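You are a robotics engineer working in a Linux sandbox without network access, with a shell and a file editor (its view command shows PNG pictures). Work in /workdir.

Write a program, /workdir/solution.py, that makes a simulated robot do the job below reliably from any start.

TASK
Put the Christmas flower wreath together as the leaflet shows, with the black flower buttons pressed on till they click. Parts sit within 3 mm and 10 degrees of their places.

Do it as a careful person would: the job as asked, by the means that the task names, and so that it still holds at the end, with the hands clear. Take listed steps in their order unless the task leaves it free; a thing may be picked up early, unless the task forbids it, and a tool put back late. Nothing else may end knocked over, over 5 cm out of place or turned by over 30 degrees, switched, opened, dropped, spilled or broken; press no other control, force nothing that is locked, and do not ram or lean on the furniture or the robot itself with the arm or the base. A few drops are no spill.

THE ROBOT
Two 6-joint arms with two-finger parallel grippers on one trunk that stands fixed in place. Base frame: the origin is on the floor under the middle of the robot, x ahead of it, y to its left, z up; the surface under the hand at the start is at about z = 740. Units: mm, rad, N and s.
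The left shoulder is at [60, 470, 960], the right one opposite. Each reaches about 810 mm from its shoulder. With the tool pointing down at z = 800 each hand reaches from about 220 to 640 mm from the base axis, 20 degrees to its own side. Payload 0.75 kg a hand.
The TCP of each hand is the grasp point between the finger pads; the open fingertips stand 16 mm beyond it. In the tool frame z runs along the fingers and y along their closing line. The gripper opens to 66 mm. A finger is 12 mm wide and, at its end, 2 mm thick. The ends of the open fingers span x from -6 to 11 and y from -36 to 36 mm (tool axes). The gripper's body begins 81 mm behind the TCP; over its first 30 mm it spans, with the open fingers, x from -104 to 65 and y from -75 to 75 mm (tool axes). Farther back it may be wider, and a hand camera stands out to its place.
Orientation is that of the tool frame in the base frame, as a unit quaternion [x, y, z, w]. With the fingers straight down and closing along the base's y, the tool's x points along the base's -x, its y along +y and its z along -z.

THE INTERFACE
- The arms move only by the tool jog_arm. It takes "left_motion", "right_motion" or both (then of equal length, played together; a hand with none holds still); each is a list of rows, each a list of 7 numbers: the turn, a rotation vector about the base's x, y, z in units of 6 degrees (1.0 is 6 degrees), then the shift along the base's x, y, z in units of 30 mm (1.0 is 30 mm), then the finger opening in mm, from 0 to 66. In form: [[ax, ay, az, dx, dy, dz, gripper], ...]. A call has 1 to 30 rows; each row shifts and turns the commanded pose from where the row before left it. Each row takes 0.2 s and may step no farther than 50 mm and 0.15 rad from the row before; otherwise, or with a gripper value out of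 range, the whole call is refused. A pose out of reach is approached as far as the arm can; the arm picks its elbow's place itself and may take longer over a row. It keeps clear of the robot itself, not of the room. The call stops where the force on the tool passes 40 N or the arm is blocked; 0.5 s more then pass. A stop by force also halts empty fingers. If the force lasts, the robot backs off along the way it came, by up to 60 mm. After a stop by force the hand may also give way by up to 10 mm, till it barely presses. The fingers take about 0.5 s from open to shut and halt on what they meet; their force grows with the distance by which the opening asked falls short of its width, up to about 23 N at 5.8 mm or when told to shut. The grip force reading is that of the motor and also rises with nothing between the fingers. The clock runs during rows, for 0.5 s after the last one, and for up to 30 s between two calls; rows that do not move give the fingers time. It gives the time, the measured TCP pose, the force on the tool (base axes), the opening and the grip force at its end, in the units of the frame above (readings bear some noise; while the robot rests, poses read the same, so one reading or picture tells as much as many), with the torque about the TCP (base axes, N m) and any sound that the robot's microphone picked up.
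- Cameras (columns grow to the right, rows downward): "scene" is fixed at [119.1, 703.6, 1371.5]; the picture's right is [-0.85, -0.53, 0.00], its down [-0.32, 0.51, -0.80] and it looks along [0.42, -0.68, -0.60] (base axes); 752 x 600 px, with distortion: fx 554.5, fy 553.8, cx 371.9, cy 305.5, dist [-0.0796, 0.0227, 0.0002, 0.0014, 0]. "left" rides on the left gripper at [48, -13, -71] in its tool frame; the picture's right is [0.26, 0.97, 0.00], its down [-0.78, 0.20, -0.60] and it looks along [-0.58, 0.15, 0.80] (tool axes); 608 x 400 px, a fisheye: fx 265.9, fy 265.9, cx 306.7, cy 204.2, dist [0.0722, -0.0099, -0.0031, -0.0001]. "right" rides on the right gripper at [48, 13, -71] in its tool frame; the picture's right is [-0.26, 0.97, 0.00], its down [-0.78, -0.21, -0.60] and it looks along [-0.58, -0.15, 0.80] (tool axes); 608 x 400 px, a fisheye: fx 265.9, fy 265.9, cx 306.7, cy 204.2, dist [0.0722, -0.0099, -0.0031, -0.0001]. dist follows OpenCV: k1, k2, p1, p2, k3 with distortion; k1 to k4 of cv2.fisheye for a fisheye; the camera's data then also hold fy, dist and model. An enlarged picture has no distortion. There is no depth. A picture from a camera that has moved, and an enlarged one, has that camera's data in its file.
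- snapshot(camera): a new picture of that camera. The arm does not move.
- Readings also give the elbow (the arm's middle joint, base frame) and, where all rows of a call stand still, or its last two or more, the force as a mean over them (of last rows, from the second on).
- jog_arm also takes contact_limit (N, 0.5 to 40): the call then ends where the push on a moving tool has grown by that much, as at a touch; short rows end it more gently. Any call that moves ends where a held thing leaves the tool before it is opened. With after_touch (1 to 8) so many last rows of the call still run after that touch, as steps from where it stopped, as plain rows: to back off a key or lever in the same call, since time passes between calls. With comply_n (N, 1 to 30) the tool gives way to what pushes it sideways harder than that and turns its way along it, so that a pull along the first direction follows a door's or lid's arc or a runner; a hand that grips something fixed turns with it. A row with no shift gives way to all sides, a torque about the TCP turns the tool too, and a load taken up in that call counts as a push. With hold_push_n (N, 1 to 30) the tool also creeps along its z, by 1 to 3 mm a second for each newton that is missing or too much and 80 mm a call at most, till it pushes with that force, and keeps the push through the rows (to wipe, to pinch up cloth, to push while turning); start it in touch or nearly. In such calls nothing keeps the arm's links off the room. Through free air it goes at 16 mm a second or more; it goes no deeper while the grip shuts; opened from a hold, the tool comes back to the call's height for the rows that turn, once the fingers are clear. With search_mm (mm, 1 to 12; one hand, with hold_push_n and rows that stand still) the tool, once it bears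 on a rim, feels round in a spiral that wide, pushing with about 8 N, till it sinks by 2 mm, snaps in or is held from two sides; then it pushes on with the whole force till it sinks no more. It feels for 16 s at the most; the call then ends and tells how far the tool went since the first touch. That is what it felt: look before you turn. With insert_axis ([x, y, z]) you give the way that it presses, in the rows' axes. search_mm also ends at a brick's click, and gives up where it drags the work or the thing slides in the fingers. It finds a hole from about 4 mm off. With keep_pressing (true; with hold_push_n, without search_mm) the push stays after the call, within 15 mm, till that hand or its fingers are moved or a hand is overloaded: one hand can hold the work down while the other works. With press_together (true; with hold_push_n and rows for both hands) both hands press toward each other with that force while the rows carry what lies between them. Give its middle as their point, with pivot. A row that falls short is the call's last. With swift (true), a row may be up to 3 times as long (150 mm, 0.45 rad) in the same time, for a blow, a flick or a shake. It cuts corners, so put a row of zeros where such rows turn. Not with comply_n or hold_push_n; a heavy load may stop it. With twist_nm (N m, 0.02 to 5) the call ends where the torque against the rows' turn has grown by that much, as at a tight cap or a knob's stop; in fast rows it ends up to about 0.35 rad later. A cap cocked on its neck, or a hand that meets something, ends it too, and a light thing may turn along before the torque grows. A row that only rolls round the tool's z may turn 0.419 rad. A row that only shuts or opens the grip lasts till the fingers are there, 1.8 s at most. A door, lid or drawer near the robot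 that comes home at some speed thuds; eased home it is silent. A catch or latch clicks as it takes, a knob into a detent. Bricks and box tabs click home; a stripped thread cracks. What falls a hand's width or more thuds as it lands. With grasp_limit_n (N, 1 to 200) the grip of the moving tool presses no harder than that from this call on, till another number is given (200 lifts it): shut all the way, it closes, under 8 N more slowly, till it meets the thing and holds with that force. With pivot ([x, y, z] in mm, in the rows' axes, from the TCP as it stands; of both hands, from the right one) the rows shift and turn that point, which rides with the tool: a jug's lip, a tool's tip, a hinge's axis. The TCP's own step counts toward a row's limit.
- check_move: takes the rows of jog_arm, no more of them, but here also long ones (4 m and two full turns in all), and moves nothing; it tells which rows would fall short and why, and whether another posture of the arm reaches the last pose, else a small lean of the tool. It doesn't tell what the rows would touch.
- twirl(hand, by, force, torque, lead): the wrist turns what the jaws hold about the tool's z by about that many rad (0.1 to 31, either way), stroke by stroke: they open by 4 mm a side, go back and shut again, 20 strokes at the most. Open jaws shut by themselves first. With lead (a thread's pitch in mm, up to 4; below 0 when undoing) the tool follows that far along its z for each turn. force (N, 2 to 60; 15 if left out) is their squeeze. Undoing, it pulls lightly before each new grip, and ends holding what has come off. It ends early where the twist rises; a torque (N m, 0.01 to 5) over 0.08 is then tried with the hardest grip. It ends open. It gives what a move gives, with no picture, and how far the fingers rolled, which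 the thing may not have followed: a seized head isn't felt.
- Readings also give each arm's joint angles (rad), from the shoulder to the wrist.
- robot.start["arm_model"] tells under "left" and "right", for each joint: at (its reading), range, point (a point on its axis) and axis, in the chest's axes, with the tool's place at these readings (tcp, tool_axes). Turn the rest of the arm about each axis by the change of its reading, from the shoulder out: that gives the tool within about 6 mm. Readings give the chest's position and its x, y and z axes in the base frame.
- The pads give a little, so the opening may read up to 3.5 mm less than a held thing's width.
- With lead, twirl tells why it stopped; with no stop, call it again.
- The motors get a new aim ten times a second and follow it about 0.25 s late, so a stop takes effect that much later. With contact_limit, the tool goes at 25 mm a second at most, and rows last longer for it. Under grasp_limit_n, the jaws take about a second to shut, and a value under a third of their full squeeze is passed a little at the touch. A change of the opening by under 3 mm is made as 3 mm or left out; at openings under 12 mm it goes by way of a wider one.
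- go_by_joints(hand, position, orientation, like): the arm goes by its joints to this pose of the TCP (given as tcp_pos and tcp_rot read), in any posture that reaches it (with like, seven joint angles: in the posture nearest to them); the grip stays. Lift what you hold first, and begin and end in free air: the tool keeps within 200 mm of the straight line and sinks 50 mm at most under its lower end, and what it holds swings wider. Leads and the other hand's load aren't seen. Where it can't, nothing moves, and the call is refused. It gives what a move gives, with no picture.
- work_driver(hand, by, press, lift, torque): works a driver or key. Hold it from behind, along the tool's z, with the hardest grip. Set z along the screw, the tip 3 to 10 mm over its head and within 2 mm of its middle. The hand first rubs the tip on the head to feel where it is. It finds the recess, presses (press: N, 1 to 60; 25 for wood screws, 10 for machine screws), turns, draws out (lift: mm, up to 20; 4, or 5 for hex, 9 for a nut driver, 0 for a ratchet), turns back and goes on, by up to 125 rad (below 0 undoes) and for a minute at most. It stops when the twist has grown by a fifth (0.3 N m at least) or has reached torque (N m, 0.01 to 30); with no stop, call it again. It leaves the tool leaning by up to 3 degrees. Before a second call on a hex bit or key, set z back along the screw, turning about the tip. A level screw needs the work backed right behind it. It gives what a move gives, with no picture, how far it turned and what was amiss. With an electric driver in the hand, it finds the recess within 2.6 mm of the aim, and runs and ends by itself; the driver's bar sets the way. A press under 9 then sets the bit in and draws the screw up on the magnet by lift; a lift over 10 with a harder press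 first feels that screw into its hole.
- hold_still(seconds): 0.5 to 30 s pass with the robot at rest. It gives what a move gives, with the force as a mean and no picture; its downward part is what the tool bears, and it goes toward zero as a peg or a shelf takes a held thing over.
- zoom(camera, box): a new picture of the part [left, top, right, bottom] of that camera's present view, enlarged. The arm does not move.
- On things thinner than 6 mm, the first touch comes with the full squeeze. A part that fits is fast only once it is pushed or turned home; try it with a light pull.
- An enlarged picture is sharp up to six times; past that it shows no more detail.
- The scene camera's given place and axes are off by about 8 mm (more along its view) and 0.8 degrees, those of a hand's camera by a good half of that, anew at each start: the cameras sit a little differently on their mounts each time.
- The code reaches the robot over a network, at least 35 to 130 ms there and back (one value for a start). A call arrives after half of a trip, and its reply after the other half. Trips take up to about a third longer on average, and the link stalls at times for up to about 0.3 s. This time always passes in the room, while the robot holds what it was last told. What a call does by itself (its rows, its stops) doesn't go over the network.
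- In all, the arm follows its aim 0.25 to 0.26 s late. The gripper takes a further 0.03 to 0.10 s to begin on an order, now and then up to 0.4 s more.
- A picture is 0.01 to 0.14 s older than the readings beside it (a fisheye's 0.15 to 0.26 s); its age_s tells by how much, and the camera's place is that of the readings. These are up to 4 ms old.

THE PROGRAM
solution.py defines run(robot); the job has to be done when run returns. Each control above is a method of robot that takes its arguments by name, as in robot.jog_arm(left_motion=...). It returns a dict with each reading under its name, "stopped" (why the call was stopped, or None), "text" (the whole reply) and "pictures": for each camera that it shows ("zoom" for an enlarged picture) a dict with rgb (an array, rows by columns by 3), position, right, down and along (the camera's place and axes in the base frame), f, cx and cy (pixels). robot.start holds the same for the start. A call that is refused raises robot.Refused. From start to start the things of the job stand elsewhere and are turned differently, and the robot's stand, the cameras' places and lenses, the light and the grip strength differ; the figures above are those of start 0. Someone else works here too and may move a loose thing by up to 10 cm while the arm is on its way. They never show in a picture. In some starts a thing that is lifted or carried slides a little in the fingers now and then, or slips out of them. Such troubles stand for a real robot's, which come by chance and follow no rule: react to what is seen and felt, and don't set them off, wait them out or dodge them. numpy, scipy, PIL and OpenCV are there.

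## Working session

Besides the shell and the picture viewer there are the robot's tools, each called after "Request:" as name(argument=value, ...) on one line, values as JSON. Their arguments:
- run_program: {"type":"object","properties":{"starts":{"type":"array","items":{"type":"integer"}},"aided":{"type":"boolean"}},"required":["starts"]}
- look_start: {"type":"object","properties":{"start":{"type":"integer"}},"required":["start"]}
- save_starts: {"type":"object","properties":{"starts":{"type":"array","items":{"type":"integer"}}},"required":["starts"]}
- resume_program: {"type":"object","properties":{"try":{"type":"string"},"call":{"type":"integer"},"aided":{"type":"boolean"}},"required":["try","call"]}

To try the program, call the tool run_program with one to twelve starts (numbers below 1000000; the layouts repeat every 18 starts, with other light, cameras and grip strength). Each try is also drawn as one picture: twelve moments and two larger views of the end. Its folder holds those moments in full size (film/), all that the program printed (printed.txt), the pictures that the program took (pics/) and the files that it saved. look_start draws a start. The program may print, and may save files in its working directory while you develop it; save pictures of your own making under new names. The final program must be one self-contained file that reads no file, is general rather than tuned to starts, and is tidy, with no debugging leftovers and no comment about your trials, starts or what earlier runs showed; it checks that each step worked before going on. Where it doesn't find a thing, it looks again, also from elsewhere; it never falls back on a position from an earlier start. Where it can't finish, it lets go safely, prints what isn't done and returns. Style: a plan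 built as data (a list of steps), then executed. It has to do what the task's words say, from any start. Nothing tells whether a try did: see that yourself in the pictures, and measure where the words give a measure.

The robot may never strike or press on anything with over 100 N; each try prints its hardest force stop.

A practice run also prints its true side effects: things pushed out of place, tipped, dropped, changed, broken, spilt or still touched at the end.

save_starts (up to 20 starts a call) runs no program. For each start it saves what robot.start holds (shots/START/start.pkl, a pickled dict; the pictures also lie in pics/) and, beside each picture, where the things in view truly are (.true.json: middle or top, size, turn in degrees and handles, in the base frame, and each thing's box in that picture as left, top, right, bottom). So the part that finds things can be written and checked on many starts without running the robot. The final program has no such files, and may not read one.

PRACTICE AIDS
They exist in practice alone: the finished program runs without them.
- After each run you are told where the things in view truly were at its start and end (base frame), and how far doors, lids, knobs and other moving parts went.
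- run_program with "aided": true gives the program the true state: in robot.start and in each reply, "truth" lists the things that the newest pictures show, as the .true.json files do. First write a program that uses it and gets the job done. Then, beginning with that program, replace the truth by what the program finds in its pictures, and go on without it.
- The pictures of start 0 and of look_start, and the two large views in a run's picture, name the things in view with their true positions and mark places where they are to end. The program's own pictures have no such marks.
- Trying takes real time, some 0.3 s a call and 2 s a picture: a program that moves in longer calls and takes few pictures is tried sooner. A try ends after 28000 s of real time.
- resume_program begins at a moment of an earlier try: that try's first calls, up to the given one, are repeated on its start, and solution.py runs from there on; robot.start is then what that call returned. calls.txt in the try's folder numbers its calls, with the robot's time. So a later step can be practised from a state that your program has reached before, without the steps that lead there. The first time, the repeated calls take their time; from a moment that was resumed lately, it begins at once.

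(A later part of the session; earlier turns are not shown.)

```bash
cd /workdir && ls -la . src dev runs | head -100 && cat dev/build.sh && cat src/10_head.py src/20_shapes.py
```

```text
.:
total 104
drwxr-xr-x  9 agent agent  4096 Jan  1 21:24 .
drwxr-xr-x 22 root  root   4096 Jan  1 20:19 ..
drwxr-xr-x  2 agent agent  4096 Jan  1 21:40 __pycache__
drwxr-xr-x  2 agent agent  4096 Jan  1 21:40 dev
drwxr-xr-x  2 agent agent  4096 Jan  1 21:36 pics
drwxr-xr-x 39 agent agent  4096 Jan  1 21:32 runs
drwxr-xr-x 40 agent agent  4096 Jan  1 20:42 shots
-rw-r--r--  1 agent agent 66587 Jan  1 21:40 solution.py
drwxr-xr-x  2 agent agent  4096 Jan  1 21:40 src
drwxr-xr-x  3 agent agent  4096 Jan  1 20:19 start0

dev:
total 160
drwxr-xr-x 2 agent agent 4096 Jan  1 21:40 .
drwxr-xr-x 9 agent agent 4096 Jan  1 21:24 ..
-rw-r--r-- 1 agent agent 1542 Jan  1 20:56 ba.py
-rwxr-xr-x 1 agent agent  294 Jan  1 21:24 build.sh
-rw-r--r-- 1 agent agent  642 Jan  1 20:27 e1.py
-rw-r--r-- 1 agent agent 1581 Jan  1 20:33 e2.py
-rw-r--r-- 1 agent agent 1437 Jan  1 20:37 e3.py
-rw-r--r-- 1 agent agent 1396 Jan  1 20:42 e4.py
-rw-r--r-- 1 agent agent 1373 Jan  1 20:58 e5.py
-rw-r--r-- 1 agent agent  930 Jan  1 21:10 fing.py
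-rw-r--r-- 1 agent agent 6317 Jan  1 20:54 fitlib.py
-rw-r--r-- 1 agent agent 1020 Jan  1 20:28 kin.py
-rw-r--r-- 1 agent agent 4502 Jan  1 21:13 parts.py
-rw-r--r-- 1 agent agent 1568 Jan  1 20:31 plt.py
-rw-r--r-- 1 agent agent 1430 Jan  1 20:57 ringm.py
-rw-r--r-- 1 agent agent 1496 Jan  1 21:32 rp.py
-rw-r--r-- 1 agent agent  469 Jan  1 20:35 sheet.py
-rw-r--r-- 1 agent agent  974 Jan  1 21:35 t1.py
-rw-r--r-- 1 agent agent 1435 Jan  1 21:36 t2.py
-rw-r--r-- 1 agent agent 1041 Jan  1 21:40 t3.py
-rw-r--r-- 1 agent agent 2005 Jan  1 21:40 tail.py
-rw-r--r-- 1 agent agent  512 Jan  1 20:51 v1.py
-rw-r--r-- 1 agent agent 1984 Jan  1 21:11 v10.py
-rw-r--r-- 1 agent agent 1134 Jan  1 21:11 v11.py
-rw-r--r-- 1 agent agent 1440 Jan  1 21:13 v12.py
-rw-r--r-- 1 agent agent 2289 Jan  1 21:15 v13.py
-rw-r--r-- 1 agent agent  574 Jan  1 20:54 v2.py
-rw-r--r-- 1 agent agent 1296 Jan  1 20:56 v3.py
-rw-r--r-- 1 agent agent 2079 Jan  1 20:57 v4.py
-rw-r--r-- 1 agent agent 1390 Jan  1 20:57 v5.py
-rw-r--r-- 1 agent agent  818 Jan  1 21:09 v6.py
-rw-r--r-- 1 agent agent  945 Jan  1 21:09 v7.py
-rw-r--r-- 1 agent agent  910 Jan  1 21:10 v8.py
-rw-r--r-- 1 agent agent 1378 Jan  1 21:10 v9.py
-rw-r--r-- 1 agent agent  732 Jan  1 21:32 x1.py
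-rw-r--r-- 1 agent agent 1455 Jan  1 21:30 x2.py
-rw-r--r-- 1 agent agent   14 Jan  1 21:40 x3.py
-rw-r--r-- 1 agent agent 3982 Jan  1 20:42 xlib.py

runs:
total 156
drwxr-xr-x 39 agent agent 4096 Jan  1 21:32 .
drwxr-xr-x  9 agent agent 4096 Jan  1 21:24 ..
drwxr-xr-x  4 agent agent 4096 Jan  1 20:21 001_start0
drwxr-xr-x  4 agent agent 4096 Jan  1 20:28 003_start0
drwxr-xr-x  4 agent agent 4096 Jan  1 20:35 004_start0
drwxr-xr-x  4 agent agent 4096 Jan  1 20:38 005_start0
drwxr-xr-x  4 agent agent 4096 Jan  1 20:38 005_start1
drwxr-xr-x  4 agent agent 4096 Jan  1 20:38 005_start10
drwxr-xr-x  4 agent agent 4096 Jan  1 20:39 005_start11
drwxr-xr-x  4 agent agent 4096 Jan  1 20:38 005_start2
drwxr-xr-x  4 agent agent 4096 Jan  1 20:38 005_start3
drwxr-xr-x  4 agent agent 4096 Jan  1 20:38 005_start4
drwxr-xr-x  4 agent agent 4096 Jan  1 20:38 005_start5
drwxr-xr-x  4 agent agent 4096 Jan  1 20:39 005_start6
drwxr-xr-x  4 agent agent 4096 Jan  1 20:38 005_start7
drwxr-xr-x  4 agent agent 4096 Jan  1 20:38 005_start8
drwxr-xr-x  4 agent agent 4096 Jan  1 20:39 005_start9
drwxr-xr-x  4 agent agent 4096 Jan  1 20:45 007_start17
drwxr-xr-x  4 agent agent 4096 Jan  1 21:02 008_start1
drwxr-xr-x  4 agent agent 4096 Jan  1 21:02 008_start2
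drwxr-xr-x  4 agent agent 4096 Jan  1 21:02 008_start3
drwxr-xr-x  4 agent agent 4096 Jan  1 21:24 009_start0
drwxr-xr-x  4 agent agent 4096 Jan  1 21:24 009_start1
drwxr-xr-x  4 agent agent 4096 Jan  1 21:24 009_start2
drwxr-xr-x  4 agent agent 4096 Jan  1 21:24 009_start3
drwxr-xr-x  4 agent agent 4096 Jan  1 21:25 009_start4
drwxr-xr-x  4 agent agent 4096 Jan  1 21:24 009_start5
drwxr-xr-x  4 agent agent 4096 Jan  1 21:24 009_start6
drwxr-xr-x  4 agent agent 4096 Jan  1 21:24 009_start7
drwxr-xr-x  4 agent agent 4096 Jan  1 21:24 009_start8
drwxr-xr-x  4 agent agent 4096 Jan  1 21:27 010_start7
drwxr-xr-x  4 agent agent 4096 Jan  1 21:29 011_start7
drwxr-xr-x  4 agent agent 4096 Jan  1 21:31 012_start7
drwxr-xr-x  4 agent agent 4096 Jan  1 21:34 013_start0
drwxr-xr-x  4 agent agent 4096 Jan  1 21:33 013_start12
drwxr-xr-x  4 agent agent 4096 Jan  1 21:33 013_start15
drwxr-xr-x  4 agent agent 4096 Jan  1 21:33 013_start28
drwxr-xr-x  4 agent agent 4096 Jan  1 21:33 013_start5
drwxr-xr-x  4 agent agent 4096 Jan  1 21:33 013_start9

src:
total 88
drwxr-xr-x 2 agent agent  4096 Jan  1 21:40 .
drwxr-xr-x 9 agent agent  4096 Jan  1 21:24 ..
#!/bin/bash
# build.sh [experiment]  -> solution.py with dev tail ; build.sh final -> clean
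cd /workdir
if [ "$1" = final ]; then cat src/*.py | grep -v '#DEV' > solution.py; else cat src/*.py ${1:+dev/$1.py} dev/tail.py > solution.py; fi
python3 -m py_compile solution.py && wc -l solution.py
"""Puts the Christmas flower wreath together.

Everything is measured with the hand cameras, by fitting edge models of the ring and the parts.
The ring is slid and turned on the table so that each peg or cup comes within reach of the arm
that has its part. Units are mm and rad. A hand's frame lies between its fingertips, with z up
along the fingers, y along their closing line and x away from the camera.
"""
import copy
from dataclasses import dataclass
from typing import Callable

import cv2
import numpy as np
from numpy import pi, radians
from numpy.linalg import norm
from scipy import ndimage
from scipy.spatial.transform import Rotation

TABLE = 740.0
UP = np.array([0.0, 0.0, 1.0])


class Trouble(Exception):
    """A step did not go as meant."""


# ---------------------------------------------------------------- poses

def rot(vector):
    return cv2.Rodrigues(np.array(vector, float))[0]


def rotvec(matrix):
    return Rotation.from_matrix(matrix).as_rotvec()


def frame(axes, origin):
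    T = np.eye(4)
    T[:3, :3], T[:3, 3] = axes, origin
    return T


def pose(x=0.0, y=0.0, z=0.0, yaw=0.0, pitch=0.0):
    return frame(rot(UP * yaw) @ rot([0, pitch, 0]), (x, y, z))


def inv(T):
    return frame(T[:3, :3].T, -T[:3, :3].T @ T[:3, 3])


def apply(T, points):
    return np.asarray(points) @ T[:3, :3].T + T[:3, 3]


def raised(T, height):
    return pose(z=height) @ T


def offset(T, origin):
    """Shift and turn, in base axes, that lead from the pose origin to T."""
    return np.r_[T[:3, 3] - origin[:3, 3], rotvec(T[:3, :3] @ origin[:3, :3].T)]


def moved(T, step):
    return frame(rot(step[3:]) @ T[:3, :3], T[:3, 3] + step[:3])


def lean(T):
    """The level rotation vector that takes the vertical to the z axis of T."""
    axis = np.cross(UP, T[:3, 2])
    return axis * np.arctan2(norm(axis), T[2, 2]) / (norm(axis) + 1e-12)


def heading(T):
    upright = rot(-lean(T)) @ T[:3, :3]
    return np.arctan2(upright[1, 0], upright[0, 0])


def wrap(angle, period=2 * pi):
    return (angle + period / 2) % period - period / 2


def unit(angle):
    return np.stack([np.cos(angle), np.sin(angle)], -1)


def apart(A, B):
    """Distance of two poses, seen from above."""
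    return norm(A[:2, 3] - B[:2, 3])


# ---------------------------------------------------------------- edge models
# A model maps the camera's place, in the thing's frame, to rows of visible edge points:
# point, tangent, outward normal, colour step from outside to inside (zero: any), weight.

ANY = np.zeros(3)
BRIGHT = np.ones(3) / 3 ** 0.5
GREEN = np.array([-1, 1, 0]) / 2 ** 0.5
RED = -GREEN


def edges(points, tangent, normal, shade, weight=1.0):
    columns = [np.broadcast_to(c, (len(points), 3)) for c in (points, tangent, normal, shade)]
    return np.column_stack(columns + [np.broadcast_to(weight, len(points))])


def line(a, b, normal, shade, count, weight=1.0):
    along = np.subtract(b, a)
    points = a + (np.arange(count)[:, None] + 0.5) / count * along
    return edges(points, along / norm(along), normal, shade, weight)


def circle(radius, count, centre=(0, 0)):
    """A flat curve, as rows of x, y and normal; a negative radius makes a hole."""
    u = unit((np.arange(count) + 0.5) * 2 * pi / count)
    return np.c_[centre + abs(radius) * u, np.sign(radius) * u]


def polyline(corners, count):
    corners = np.array(corners, float)
    steps = np.diff(corners, axis=0)
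    length = np.r_[0, np.cumsum(norm(steps, axis=1))]
    s = (np.arange(count) + 0.5) * length[-1] / count
    t = steps[np.searchsorted(length, s) - 1]
    return np.c_[np.interp(s, length, corners[:, 0]), np.interp(s, length, corners[:, 1]),
                 t[:, ::-1] * [1, -1] / norm(t, axis=1)[:, None]]


def stroke(a, b, width, count):
    middle = polyline([a, b], count)
    return np.vstack([np.c_[middle[:, :2] + s * middle[:, 2:] * width / 2, s * middle[:, 2:]]
                      for s in (1, -1)])


def repeated(times, *curves, mirror=True):
    c = np.vstack(curves)
    if mirror:
        c = np.r_[c, c * [1, -1, 1, -1]]
    turns = [rot(UP * 2 * pi * i / times)[:2, :2].T for i in range(times)]
    return np.vstack([np.c_[c[:, :2] @ R, c[:, 2:] @ R] for R in turns])


def rim(curve, z, shade, weight=1.0):
    zero = np.zeros(len(curve))
    return edges(np.c_[curve[:, :2], zero + z], np.c_[-curve[:, 3], curve[:, 2], zero],
                 np.c_[curve[:, 2:], zero], shade, weight)


def facing(curve, eye):
    """Cosine between the wall under a curve and the line of sight."""
    to_eye = eye[:2] - curve[:, :2]
    return (to_eye * curve[:, 2:]).sum(1) / np.sqrt((to_eye ** 2).sum(1) + eye[2] ** 2)


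def plate(curve, bottom, top, eye, shade=BRIGHT):
    f = facing(curve, eye)
    return np.r_[rim(curve, top, np.where(f[:, None] > 0.05, shade, ANY),
                     np.where(abs(f - 0.03) < 0.06, 0.3, 1.0)),
                 rim(curve, bottom, ANY, (f > 0.2) * 0.3)]


def flanks(centre, radius, bottom, top, eye, shade, count, weight=1.0):
    """The two outlines of an upright cylinder."""
    to_eye = eye[:2] - centre
    half = np.arccos(min(radius / (norm(to_eye) + 1e-9), 1))
    weight *= norm(to_eye) > radius + 0.12 * eye[2]
    return np.vstack([line(np.r_[centre + radius * u, bottom], np.r_[centre + radius * u, top],
                           np.r_[u, 0], shade, count, weight)
                      for u in unit(np.arctan2(to_eye[1], to_eye[0]) + np.array([half, -half]))])


def behind(rows, eye, posts):
    """The rows that the upright cylinders (x, y, radius, top) do not hide."""
    for x, y, radius, top in posts:
        ray, start = eye - rows[:, :3], rows[:, :2] - (x, y)
        end = (top - rows[:, 2]) / ray[:, 2]
        nearest = -(start * ray[:, :2]).sum(1) / ((ray[:, :2] ** 2).sum(1) + 1e-9)
        t = np.clip(nearest, 0, np.maximum(end, 0))
        rows = rows[(end < 1e-3) | (norm(start + t[:, None] * ray[:, :2], axis=1) > radius)]
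    return rows


def lathe(profile):
    u = unit(np.arange(48) * pi / 24)
    return np.vstack([np.c_[r * u, np.full(48, z)] for r, z in profile])


def silhouette(body, eye, shade, count):
    """The outline of a convex body, given as points."""
    middle = body.mean(0)
    ahead = (middle - eye) / norm(middle - eye)
    right = np.cross(ahead, [0.6, 0.8, 0])
    rays = body - eye
    uv = rays @ np.c_[right, np.cross(ahead, right)] / (rays @ ahead)[:, None]
    hull = cv2.convexHull(np.float32(uv * 1e3), returnPoints=False).ravel()
    hull = np.r_[hull, hull[0]]
    length = np.r_[0, np.cumsum(norm(np.diff(uv[hull], axis=0), axis=1))]
    s = (np.arange(count) + 0.5) * length[-1] / count
    points = np.stack([np.interp(s, length, c) for c in body[hull].T], 1)
    tangent = np.diff(body[hull], axis=0)[np.searchsorted(length, s) - 1]
    normal = np.cross(tangent, points - eye)
    normal *= (np.sign((normal * (points - middle)).sum(1)) / norm(normal, axis=1))[:, None]
    return edges(points, tangent / norm(tangent, axis=1)[:, None], normal, shade)


LEAF_OUTLINE = repeated(2, polyline(
    [(38.5, 0), (37.4, 2.44), (35, 5.15), (31.2, 8.37), (27.1, 10.76), (23, 12.39), (18.4, 13),
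     (14.7, 12.66), (10.5, 11.23), (8, 9.6)], 24))
LEAF_VEINS = np.r_[
    repeated(2, *[stroke((x + 1.5, 1.6), (x + 6, 6.5), 0.55, 3) for x in (12, 18, 24)]),
    repeated(2, stroke((13, 0), (35, 0), 0.85, 10), mirror=False)]
LEAF_SLOT = repeated(2, polyline([(0, 3.38), (6.4, 3.38)], 5), polyline([(6.95, 2.9), (6.95, 0)], 3))

PETAL = np.linspace(0, 1.52, 20)
FLOWER_OUTLINE = repeated(5, polyline((14.6, 0) + unit(PETAL) * (10.4, 9.5), 11))
FLOWER_STROKES = np.r_[
    repeated(5, stroke(9.3 * unit(radians(16)), 15.5 * unit(radians(16)), 1.36, 3)),
    repeated(5, stroke((9.3, 0), (19, 0), 1.36, 5), [(8.3, 0, -1, 0), (19.8, 0, 1, 0)], mirror=False)]

BERRY = 20.62 * unit(pi / 6)
COLLAR_OUTLINE = repeated(
    6, polyline([(29.5, 0), (28.7, 1.82), (26.3, 3.44), (24.3, 6.81)], 7),
    polyline([(24.1, 6.81), (21.9, 5.4)], 2),
    polyline(BERRY + 3.87 * unit(radians(np.linspace(-40, 30, 6))), 3))
COLLAR_BERRIES = repeated(6, circle(3.21, 14, BERRY), mirror=False)
COLLAR_VEINS = repeated(6, stroke((19, 0), (28, 0), 0.7, 5), mirror=False)

BUTTON_BODY = lathe([(8.46, 0), (8.46, 9.64), (7.64, 12.34), (4.36, 14.45), (0.3, 15)])
CANDLE_RADIUS, CANDLE_TOP = 10.5, 74.0


def leaf_edges(eye):
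    blade = np.r_[plate(LEAF_OUTLINE, 0, 4.5, eye), rim(LEAF_VEINS, 4.5, BRIGHT, 0.6)]
    return np.r_[behind(blade, eye, [(0, 0, 11, 8)]), rim(LEAF_SLOT, 8, BRIGHT),
                 rim(circle(10.5, 40), 8, ANY, 0.5)]


def flower_edges(eye):
    return np.r_[plate(FLOWER_OUTLINE, 3.5, 8, eye), rim(FLOWER_STROKES, 8, BRIGHT, 0.7),
                 rim(circle(-4.15, 20), 8, ANY)]


def collar_edges(eye):
    holly = np.r_[plate(COLLAR_OUTLINE, 2, 6.5, eye, GREEN), rim(COLLAR_BERRIES, 6.5, RED),
                  rim(COLLAR_VEINS, 6.5, BRIGHT, 0.7)]
    hub = np.r_[circle(17.3, 48), circle(-14.8, 48)]
    return np.r_[behind(holly, eye, [(0, 0, 17.8, 10)]),
                 rim(hub, 10, BRIGHT, (facing(hub, eye) > 0.08) * 0.5)]


def button_edges(eye):
    return silhouette(BUTTON_BODY, eye, -BRIGHT, 60)


def candle_edges(eye):
    end = circle(CANDLE_RADIUS, 48)
    near = facing(end, eye) > 0.03
    return np.r_[flanks(np.zeros(2), CANDLE_RADIUS, 1, CANDLE_TOP - 2, eye, RED, 36),
                 rim(end[near], 0, RED), rim(end, CANDLE_TOP, np.where(near[:, None], BRIGHT, RED))]


RING_TOP, RING_OUTER, RING_INNER, RING_MIDDLE = TABLE + 12, 122.4, 72.3, 97.5
PEGS = RING_MIDDLE * unit(radians([0, 90, 180, 270]))
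CUPS = RING_MIDDLE * unit(radians([45, 135, 225, 315]))
PEG_HEIGHT, CUP_HEIGHT = 24.4, 16.0


def band_edges(eye):
    curve = np.r_[circle(RING_OUTER, 240), circle(-RING_INNER, 150)]
    f = facing(curve, eye)
    return np.r_[rim(curve, 0, np.where(f[:, None] > 0, GREEN, -BRIGHT), abs(f - 0.04) > 0.06),
                 rim(curve, TABLE - RING_TOP, -BRIGHT, (f > 0.1) * 0.3)]


def cup_edges(eye):
    rows = []
    for cup in CUPS:
        bore = circle(-11, 32, cup)
        rows += [rim(circle(13.3, 40, cup), CUP_HEIGHT, BRIGHT),
                 rim(bore, CUP_HEIGHT - 1, BRIGHT, (facing(bore, eye) > -0.5) * 0.5)]
    return np.vstack(rows)


def peg_edges(peg, eye):
    tip = circle(2.95, 12, peg)
    return np.r_[flanks(peg, 2.95, 9, PEG_HEIGHT - 4, eye, RED, 6),
                 rim(tip, PEG_HEIGHT - 2, BRIGHT, facing(tip, eye) > -0.45)]


def finger_point(gap, side, far, outer, height):
    """A point on one of the four long edges of a finger."""
    x = 4.9 + 0.375 * height if far else -4.9 - 0.185 * height
    y = gap / 2 + (1.9 + 0.45 * height if outer else 0.103 * height - 0.17)
    return np.array([x, side * y, height])


def finger_edges(gap, eye):
    rows = []
    for side in (1, -1):
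        def at(far, outer, height):
            return finger_point(gap, side, far, outer, height)
        inside_seen = float(gap / 2 - side * eye[1] > 4)
        rows += [line(at(0, 1, 1), at(0, 1, 22), (-1, side, -0.5), -BRIGHT, 20),
                 line(at(1, 0, 1), at(1, 0, 55), (1, 0, 0), -BRIGHT, 30, inside_seen),
                 line(at(0, 0, 0) + (1, 0, 0), at(1, 0, 0) - (1, 0, 0), -UP, -BRIGHT, 12, inside_seen),
                 line(at(0, 0, 0), at(0, 1, 0), -UP, -BRIGHT, 2, 0.5)]
    return np.vstack(rows)


def finger_bodies(gap):
    """Convex pieces of the fingers, as points: the wedge, its knuckle and its base."""
    bodies = []
    for side in (1, -1):
        bodies.append([finger_point(gap, side, far, outer, h)
                       for far in (0, 1) for outer in (0, 1) for h in np.linspace(0, 70, 15)])
        across = side * (gap / 2 + np.linspace(6.9, 27, 4))
        bodies.append([(x, y, z) for x, z in circle(10.4, 16, (-12.7, 65.4))[:, :2] for y in across])
        bodies.append([(x, y * 1.04, z) for x in (-12.7, 0, 26.6) for y in across for z in (70, 85)])
    return [np.array(body) for body in bodies]
```

```bash
cd /workdir && cat src/30_vision.py src/40_find.py
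```

```text
# ---------------------------------------------------------------- pictures and fitting

def sample(image, uv):
    return cv2.remap(image, np.ascontiguousarray(uv, np.float32), None, cv2.INTER_LINEAR,
                     borderMode=cv2.BORDER_REPLICATE)


class View:
    """A picture with its camera's pose T and a mask of the pixels that show the room."""

    def __init__(self, picture, T):
        self.rgb = np.asarray(picture["rgb"])
        self.f, self.centre = picture["f"], np.array([picture["cx"], picture["cy"]])
        self.fisheye = np.array(picture["dist"]) if picture.get("model") == "fisheye" else None
        self.T = T
        self.mask = np.ones(self.rgb.shape[:2], np.uint8)
        if self.fisheye is not None:
            rows, columns = np.indices(self.mask.shape)
            self.mask[np.hypot(columns - self.centre[0], rows - self.centre[1]) > 300] = 0
        self.slopes = {}

    def project(self, points):
        c = (points - self.T[:3, 3]) @ self.T[:3, :3]
        if self.fisheye is None:
            return self.centre + self.f * c[..., :2] / np.maximum(c[..., 2:], 0.5)
        r = np.hypot(c[..., 0], c[..., 1]) + 1e-9
        angle = np.arctan2(r, c[..., 2])
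        bent = angle * np.polyval(np.r_[self.fisheye[::-1], 1], np.minimum(angle, 1.4) ** 2)
        return self.centre + c[..., :2] * (self.f * bent / r)[..., None]

    def shows(self, uv):
        height, width = self.mask.shape
        u, v = np.round(uv[..., 0]).astype(int), np.round(uv[..., 1]).astype(int)
        inside = (u > 2) & (u < width - 3) & (v > 2) & (v < height - 3)
        return inside & (self.mask[v * inside, u * inside] > 0)

    def without(self, bodies, T):
        """The same view with convex bodies at the pose T masked out."""
        view = copy.copy(self)
        view.mask = self.mask.copy()
        for body in bodies:
            hull = cv2.convexHull(np.int32(self.project(apply(T, body))))
            cv2.fillConvexPoly(view.mask, hull, 0)
            cv2.polylines(view.mask, [hull], True, 0, 7)
        return view

    def gradient(self, blur):
        if blur not in self.slopes:
            image = cv2.GaussianBlur(np.float32(self.rgb), (0, 0), blur)
            self.slopes[blur] = [cv2.Sobel(image, -1, dx, 1 - dx, scale=blur * 0.31) for dx in (1, 0)]
        return self.slopes[blur]

    def from_above(self, points):
        """Colours and visibility of a grid of points."""
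        uv = self.project(points)
        return np.float32(sample(self.rgb, uv)), self.shows(uv)

    def colour(self, points):
        colours, seen = self.from_above(points[None])
        return np.median(colours[seen], 0) if seen.sum() > 2 else np.full(3, np.nan)


def grid(centre, half, z, step):
    ticks = np.arange(-half, half + step / 2, step)
    x, y = np.meshgrid(centre[0] + ticks, centre[1] + ticks)
    return np.dstack([x, y, np.full_like(x, z)])


def match(view, model, T, slack):
    """Seeks each model edge along its normal, about slack mm to either side.

    Gives for each point: where it is, the offset found and its change with the point's place
    (both in units of the slack), the confidence in that edge, and the model's weight.
    """
    rows = model(apply(inv(T), view.T[:3, 3]))
    rows = rows[(rows[:, 12] > 0) & view.shows(view.project(apply(T, rows[:, :3])))]
    if len(rows) < 3:
        return np.zeros((0, 9))
    points, shade = apply(T, rows[:, :3]), rows[:, 9:12]
    uv = view.project(points)
    change = np.stack([(view.project(points + 0.05 * e) - uv) / 0.05 for e in np.eye(3)], 2)
    tangent, outward = (np.einsum("nij,nj->ni", change, rows[:, k:k + 3] @ T[:3, :3].T) for k in (3, 6))
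    tangent /= norm(tangent, axis=1)[:, None] + 1e-9
    normal = tangent[:, ::-1] * [1, -1]
    normal *= np.sign((outward * normal).sum(1))[:, None]

    width = max(slack * view.f / np.median(norm(points - view.T[:3, 3], axis=1)), 1.0)
    blur = 0.8 if width < 2.5 and view.f < 500 else 1.5 if width < 8 else 3.0
    reach = np.ceil(4.4 * width / blur) + 1
    steps = np.arange(-reach, reach + 1) * blur / 2
    probes = uv[:, None] + normal[:, None] * steps[:, None]
    gx, gy = (sample(g, probes) for g in view.gradient(blur))

    def contrast(direction):
        g = gx * direction[:, None, :1] + gy * direction[:, None, 1:]
        return np.where(shade.any(1)[:, None], -(g * shade[:, None]).sum(2), norm(g, axis=2))

    across = contrast(normal)
    strength = np.maximum(across - 1.2 * abs(contrast(tangent)), 0)[:, 1:-1]
    strength *= (across[:, 1:-1] >= across[:, :-2]) & (across[:, 1:-1] > across[:, 2:])
    strength *= view.shows(probes[:, 1:-1])
    best = (strength / (strength + 15) * np.exp(-0.3 * (steps[1:-1] / width) ** 2)).argmax(1)
    each = np.arange(len(rows))
    a, b, c = (across[each, best + k] for k in range(3))
    found = steps[best + 1] + blur / 2 * np.clip((a - c) / 2 / np.minimum(a - 2 * b + c, -1e-6), -0.5, 0.5)
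    confidence = strength[each, best] ** 2 / (strength[each, best] ** 2 + 8 ** 2)
    return np.c_[points, found / width, np.einsum("ni,nij->nj", normal, change) / width,
                 confidence, rows[:, 12]]


@dataclass
class Fit:
    T: np.ndarray
    quality: float = 0.0    # share of the visible model edges that were found
    support: float = 0.0    # their number
    doubt: tuple = (np.inf,) * 6


COARSE, FINE = (4, 3, 2, 1.2, 1.2, 0.7, 0.4, 0.3), (1.2, 0.7, 0.4, 0.3, 0.3)


def fit(model, guess, views, slacks, prior):
    """Fits a model's pose; prior holds how far each shift and turn may be off the guess."""
    T, stiffness = guess, np.diag(1 / np.square(prior, dtype=float))
    for slack in slacks:
        m = np.vstack([match(view, model, T, slack) for view in views])
        if not len(m):
            return Fit(T)
        J = np.c_[m[:, 4:7], np.cross(m[:, :3] - T[:3, 3], m[:, 4:7])]
        error, trust = m[:, 3], m[:, 7] * m[:, 8]
        pull, step = stiffness @ offset(T, guess), np.zeros(6)
        for scale in (1.5, 1, 0.7, 0.5, 0.5):
            weight = trust / (1 + ((error - J @ step) / scale) ** 2) ** 2
            information = J.T @ (J * weight[:, None]) + stiffness
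            step = np.linalg.solve(information, J.T @ (weight * error) - pull)
        T = moved(T, step)
    support = trust[abs(error - J @ step) < 1].sum()
    return Fit(T, support / m[:, 8].sum(), support, np.sqrt(np.diag(np.linalg.inv(information))))


# ---------------------------------------------------------------- finding things

def outline_cue(view, model, points, yaws, blur):
    """For each point of a level grid: how well a flat model fits there, and at which yaw."""
    image, seen = view.from_above(points)
    step = points[0, 1, 0] - points[0, 0, 0]
    image = cv2.GaussianBlur(image, (0, 0), 0.8)
    slope = (cv2.Sobel(image, -1, 1, 0) + 1j * cv2.Sobel(image, -1, 0, 1)) / 8
    field = (slope ** 2).sum(2) / ((abs(slope) ** 2).sum(2) + 5 ** 2) * ndimage.binary_erosion(seen, iterations=2)
    field = [cv2.GaussianBlur(np.float32(part), (0, 0), blur) for part in (field.real, field.imag)]
    rows = model(UP * 350)
    rows = rows[rows[:, 12] > 0]
    half = int(norm(rows[:, :2], axis=1).max() / step) + 2
    scores = []
    for yaw in yaws:
        place = (rows[:, 0] + 1j * rows[:, 1]) * np.exp(1j * yaw) / step + half * (1 + 1j)
        template = np.zeros((2 * half + 1,) * 2, complex)
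        np.add.at(template, (np.round(place.imag).astype(int), np.round(place.real).astype(int)),
                  ((rows[:, 6] + 1j * rows[:, 7]) * np.exp(1j * yaw)) ** 2 / len(rows))
        scores.append(sum(cv2.filter2D(f, -1, np.float32(t), borderType=cv2.BORDER_CONSTANT)
                          for f, t in zip(field, (template.real, template.imag))))
    return np.max(scores, 0), np.asarray(yaws)[np.argmax(scores, 0)]


def flat_cue(kind, view, points):
    yaws = np.arange(0, 2 * pi / kind.symmetry - 0.01, radians(7.5))
    return outline_cue(view, kind.edges, points + UP * (kind.height - 2), yaws, 0.8)


def dark_cue(kind, view, points):
    """Dark spots of a button's size on a light ground."""
    image, seen = view.from_above(points + UP * 7)
    light, step = image.max(2) * seen + 200.0 * ~seen, points[0, 1, 0] - points[0, 0, 0]
    spot = cv2.GaussianBlur(light, (0, 0), 3.5 / step)
    size = int(15 / step) * 2 + 1
    ground = cv2.morphologyEx(spot, cv2.MORPH_CLOSE, cv2.getStructuringElement(cv2.MORPH_ELLIPSE, (size, size)))
    return (1 - spot / (ground + 10)) * 0.6 - 0.1, np.zeros_like(light)


def redness(colour):
    return (colour[..., 0] - colour[..., 1]) / (colour[..., 0] + colour[..., 1] + 10)


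def red_cue(kind, view, points):
    """Places where an upright post would be red from foot to top."""
    layers = [view.from_above(points + UP * z) for z in np.linspace(12, CANDLE_TOP, 6)]
    red = np.mean([np.clip(redness(image) * 10 - 1.7, 0, 1) * seen for image, seen in layers], 0)
    score = cv2.GaussianBlur(red, (0, 0), 6 / (points[0, 1, 0] - points[0, 0, 0]))
    return score - 0.2, np.zeros_like(score)


def peaks(score, spacing, least, count):
    top = np.argwhere((score == ndimage.maximum_filter(score, int(spacing))) & (score > least))
    return sorted(map(tuple, top), key=lambda at: -score[at])[:count]


def petal_colour(view, T):
    spots = repeated(5, [(21.5, 2, 0, 0), (19, 5, 0, 0), (18.5, 3, 0, 0)])
    red, green, blue = view.colour(apply(T, np.c_[spots[:, :2], np.full(len(spots), 8)]))
    if green > red and blue > red:
        return "teal"
    warmth = (green - blue) / (red - blue + 1e-6)
    note('colour',red,green,blue,warmth)  #DEV
    return "pink" if warmth < 0.1 else "orange" if warmth < 0.6 else "yellow"


@dataclass(frozen=True, eq=False)
class Kind:
    name: str
    edges: Callable
    cue: Callable
    least: float            # quality of fit that tells it from other things
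    symmetry: int           # 0: round
    discs: tuple            # its shape from above: x and radius of each disc
    height: float
    rests: tuple            # heights of its underside where it may lie, the usual one first
    grips: tuple            # upright poses of the hand on it
    width: float            # between the fingers
    slants: tuple = (0,)    # degrees by which the hand may lean back to reach it

    @property
    def radius(self):
        return max(x + r for x, r in self.discs)

    def posts(self, T):
        return [(*apply(T, (x, 0, 0))[:2], r + 0.5, T[2, 3] + self.height) for x, r in self.discs]

    def bodies(self):
        return [lathe([(r, 0), (r, self.height)]) + (x, 0, 0) for x, r in self.discs]

    def turns(self):
        count = self.symmetry or 24
        return [pose(yaw=2 * pi * k / count) for k in range(count)]


LEAF = Kind("leaf pair", leaf_edges, flat_cue, 0.38, 2, ((-24, 14.5), (0, 11), (24, 14.5)), 8, (756, 742),
            (pose(z=2),), 21)
FLOWER = Kind("flower", flower_edges, flat_cue, 0.38, 5, ((0, 25),), 8, (756, 742),
              (pose(1.85, 0, 2, pi / 2), pose(1.85, 0, 2, -pi / 2)), 46.3)
BUTTON = Kind("button", button_edges, dark_cue, 0.7, 0, ((0, 8.5),), 15, (744, 756),
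              (pose(z=3.5),), 17, (0, 15, 30, 42))
COLLAR = Kind("collar", collar_edges, flat_cue, 0.35, 6, ((0, 29.5),), 10, (756, 742),
              (pose(z=2),), 49)
CANDLE = Kind("candle", candle_edges, red_cue, 0.4, 0, ((0, 10.5),), 93, (748,),
              (pose(z=48),), 21, (22, 32))


@dataclass(eq=False)
class Part:
    kind: Kind
    T: np.ndarray
    colour: str = None


def is_black(view, T):
    """Tells a button from a cup's hollow, a shadow or a print: it is grey, on a lighter ground."""
    body = view.colour(apply(T, lathe([(5, 7)])))
    ground = view.colour(apply(T, lathe([(15, 7)])))
    return np.ptp(body) < 10 + 0.15 * body.max() and body.max() < 0.62 * ground.max()


def find_parts(view, kind, centre, half, z, count=8):
    """The parts of a kind that a view shows around a place."""
    step = max(0.8, 1.1 * norm(np.r_[centre[:2], z] - view.T[:3, 3]) / 266)
    points = grid(centre, half + kind.radius, z, step)
    score, yaws = kind.cue(kind, view, points)
    parts = []
    for at in peaks(score, 20 / step, 0.13, count):
        found = fit(kind.edges, pose(*points[at], yaws[at]), [view], (3 * step, 2 * step, step, step, 0.5),
                    (8, 8, 8, 0.02, 0.02, 0.2 if kind.symmetry else 1e-3))
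        if found.quality > kind.least and found.support > 25 and (kind is not BUTTON or is_black(view, found.T)):
            parts.append(Part(kind, found.T, petal_colour(view, found.T) if kind is FLOWER else None))
            note('found',kind.name,parts[-1].colour,ps(found.T),found.quality)  #DEV
    return parts


def refit(kind, guess, views, doubt):
    """Fits a part near a guess whose place is known to about doubt mm."""
    slacks = tuple(s for s in (4, 2.5, 1.5) if s < doubt) + FINE
    return fit(kind.edges, guess, views, slacks, (doubt,) * 3 + (0.03, 0.03, 0.1 if kind.symmetry else 1e-3))


class Wreath:
    """The ring's pose, with x towards the bow, and the steps whose parts sit on it."""

    def __init__(self):
        self.T, self.done = None, []

    def posts(self, T=np.eye(4)):
        posts = [(*apply(T, np.r_[xy, 0])[:2], radius, T[2, 3] + top)
                 for places, radius, top in ((CUPS, 14, CUP_HEIGHT), (PEGS, 4, PEG_HEIGHT)) for xy in places]
        return posts + [post for step in self.done for post in step.kind.posts(T @ step.seat)]

    def bodies(self):
        bow = np.array([(x, y, z) for x in (118, 147) for y in (-31, 31) for z in (-12, 0)])
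        return [lathe([(RING_OUTER + 1, -12), (RING_OUTER + 1, 0)]), bow] + [
            lathe([(r, 0), (r, top)]) + (x, y, 0) for x, y, r, top in self.posts()]

    def marks(self, eye):
        """The edges that tell how the ring is turned."""
        return behind(np.vstack([cup_edges(eye)] + [peg_edges(peg, eye) for peg in PEGS]), eye, self.posts()[8:])

    def edges(self, eye):
        return np.r_[behind(band_edges(eye), eye, self.posts()), self.marks(eye)]

    def agreement(self, view, T, slack):
        m = match(view, self.marks, T, slack)
        return (m[:, 7] * m[:, 8] * np.exp(-m[:, 3] ** 2)).sum(), m[:, 8].sum()

    def turned_to_fit(self, view, T, degrees):
        T = max((T @ pose(yaw=a) for a in radians(degrees)), key=lambda T: self.agreement(view, T, 1.2)[0])
        return fit(self.edges, T, [view], FINE, (3, 3, 3, 0.02, 0.02, 0.03))

    def is_sound(self, view, found):
        agreed, expected = self.agreement(view, found.T, 0.5)
        note('ring',ps(found.T),'q',found.quality,round(found.support),'marks',round(agreed),round(expected),found.doubt*np.array([1,1,1,97,97,97]))  #DEV
        return found.quality > 0.45 and found.support > 50 and agreed > 0.25 * expected

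    def track(self, view, doubt):
        """Fits the ring near its last pose, known to about doubt mm; None where it is not there."""
        if doubt < 2:
            found = fit(self.edges, self.T, [view], FINE, (doubt, doubt, doubt, 0.01, 0.01, doubt / 100))
        else:
            band = fit(band_edges, self.T, [view], (8, 5, 3, 2, 1.2, 0.8), (doubt,) * 3 + (0.03, 0.03, 1e-3))
            found = self.turned_to_fit(view, band.T, np.arange(-12, 12.1, 0.75))
        return found if self.is_sound(view, found) else None

    def search(self, view, centre, half):
        """Seeks the ring around a place; its turn is found only to within quarter turns."""
        points = grid(centre, half + RING_OUTER, RING_TOP, 3.0)
        score, _ = outline_cue(view, band_edges, points, [0.0], 1.5)
        bands = [fit(band_edges, pose(*points[at]), [view], (10, 7, 5, 3, 2, 1.2, 0.8),
                     (20, 20, 15, 0.08, 0.08, 1e-3)) for at in peaks(score, 12, 0.02, 3)]
        if not bands:
            return None
        near = 0 if self.T is None else np.degrees(heading(self.T))
        found = self.turned_to_fit(view, max(bands, key=lambda f: f.support).T, near + np.arange(-45, 45))
        return found if self.is_sound(view, found) else None


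def bow_turn(view, T):
    """The turn that takes the x axis of a ring's pose to its bow; None where that is not seen."""
    spots = np.array([(r, y, -4.0) for r in (130, 135, 140) for y in (-22, -15, 15, 22)])
    red = np.nan_to_num([redness(view.colour(apply(T @ pose(yaw=k * pi / 2), spots))) for k in range(4)])
    return pose(yaw=red.argmax() * pi / 2) if (red > 0.22).sum() == 1 else None


def clutter(view, points):
    """Which points of a grid on the table a view shows, and at which of them it shows an edge."""
    image, seen = view.from_above(points)
    image = np.log(cv2.GaussianBlur(image, (0, 0), 0.7) + 25)
    edge = norm(np.hypot(cv2.Sobel(image, -1, 1, 0), cv2.Sobel(image, -1, 0, 1)), axis=2) / 8
    ray = points - view.T[:3, 3]
    seen = ndimage.binary_erosion(seen, iterations=2) & (norm(ray[..., :2], axis=2) < -1.4 * ray[..., 2])
    return seen, seen & (edge > 0.055)
```

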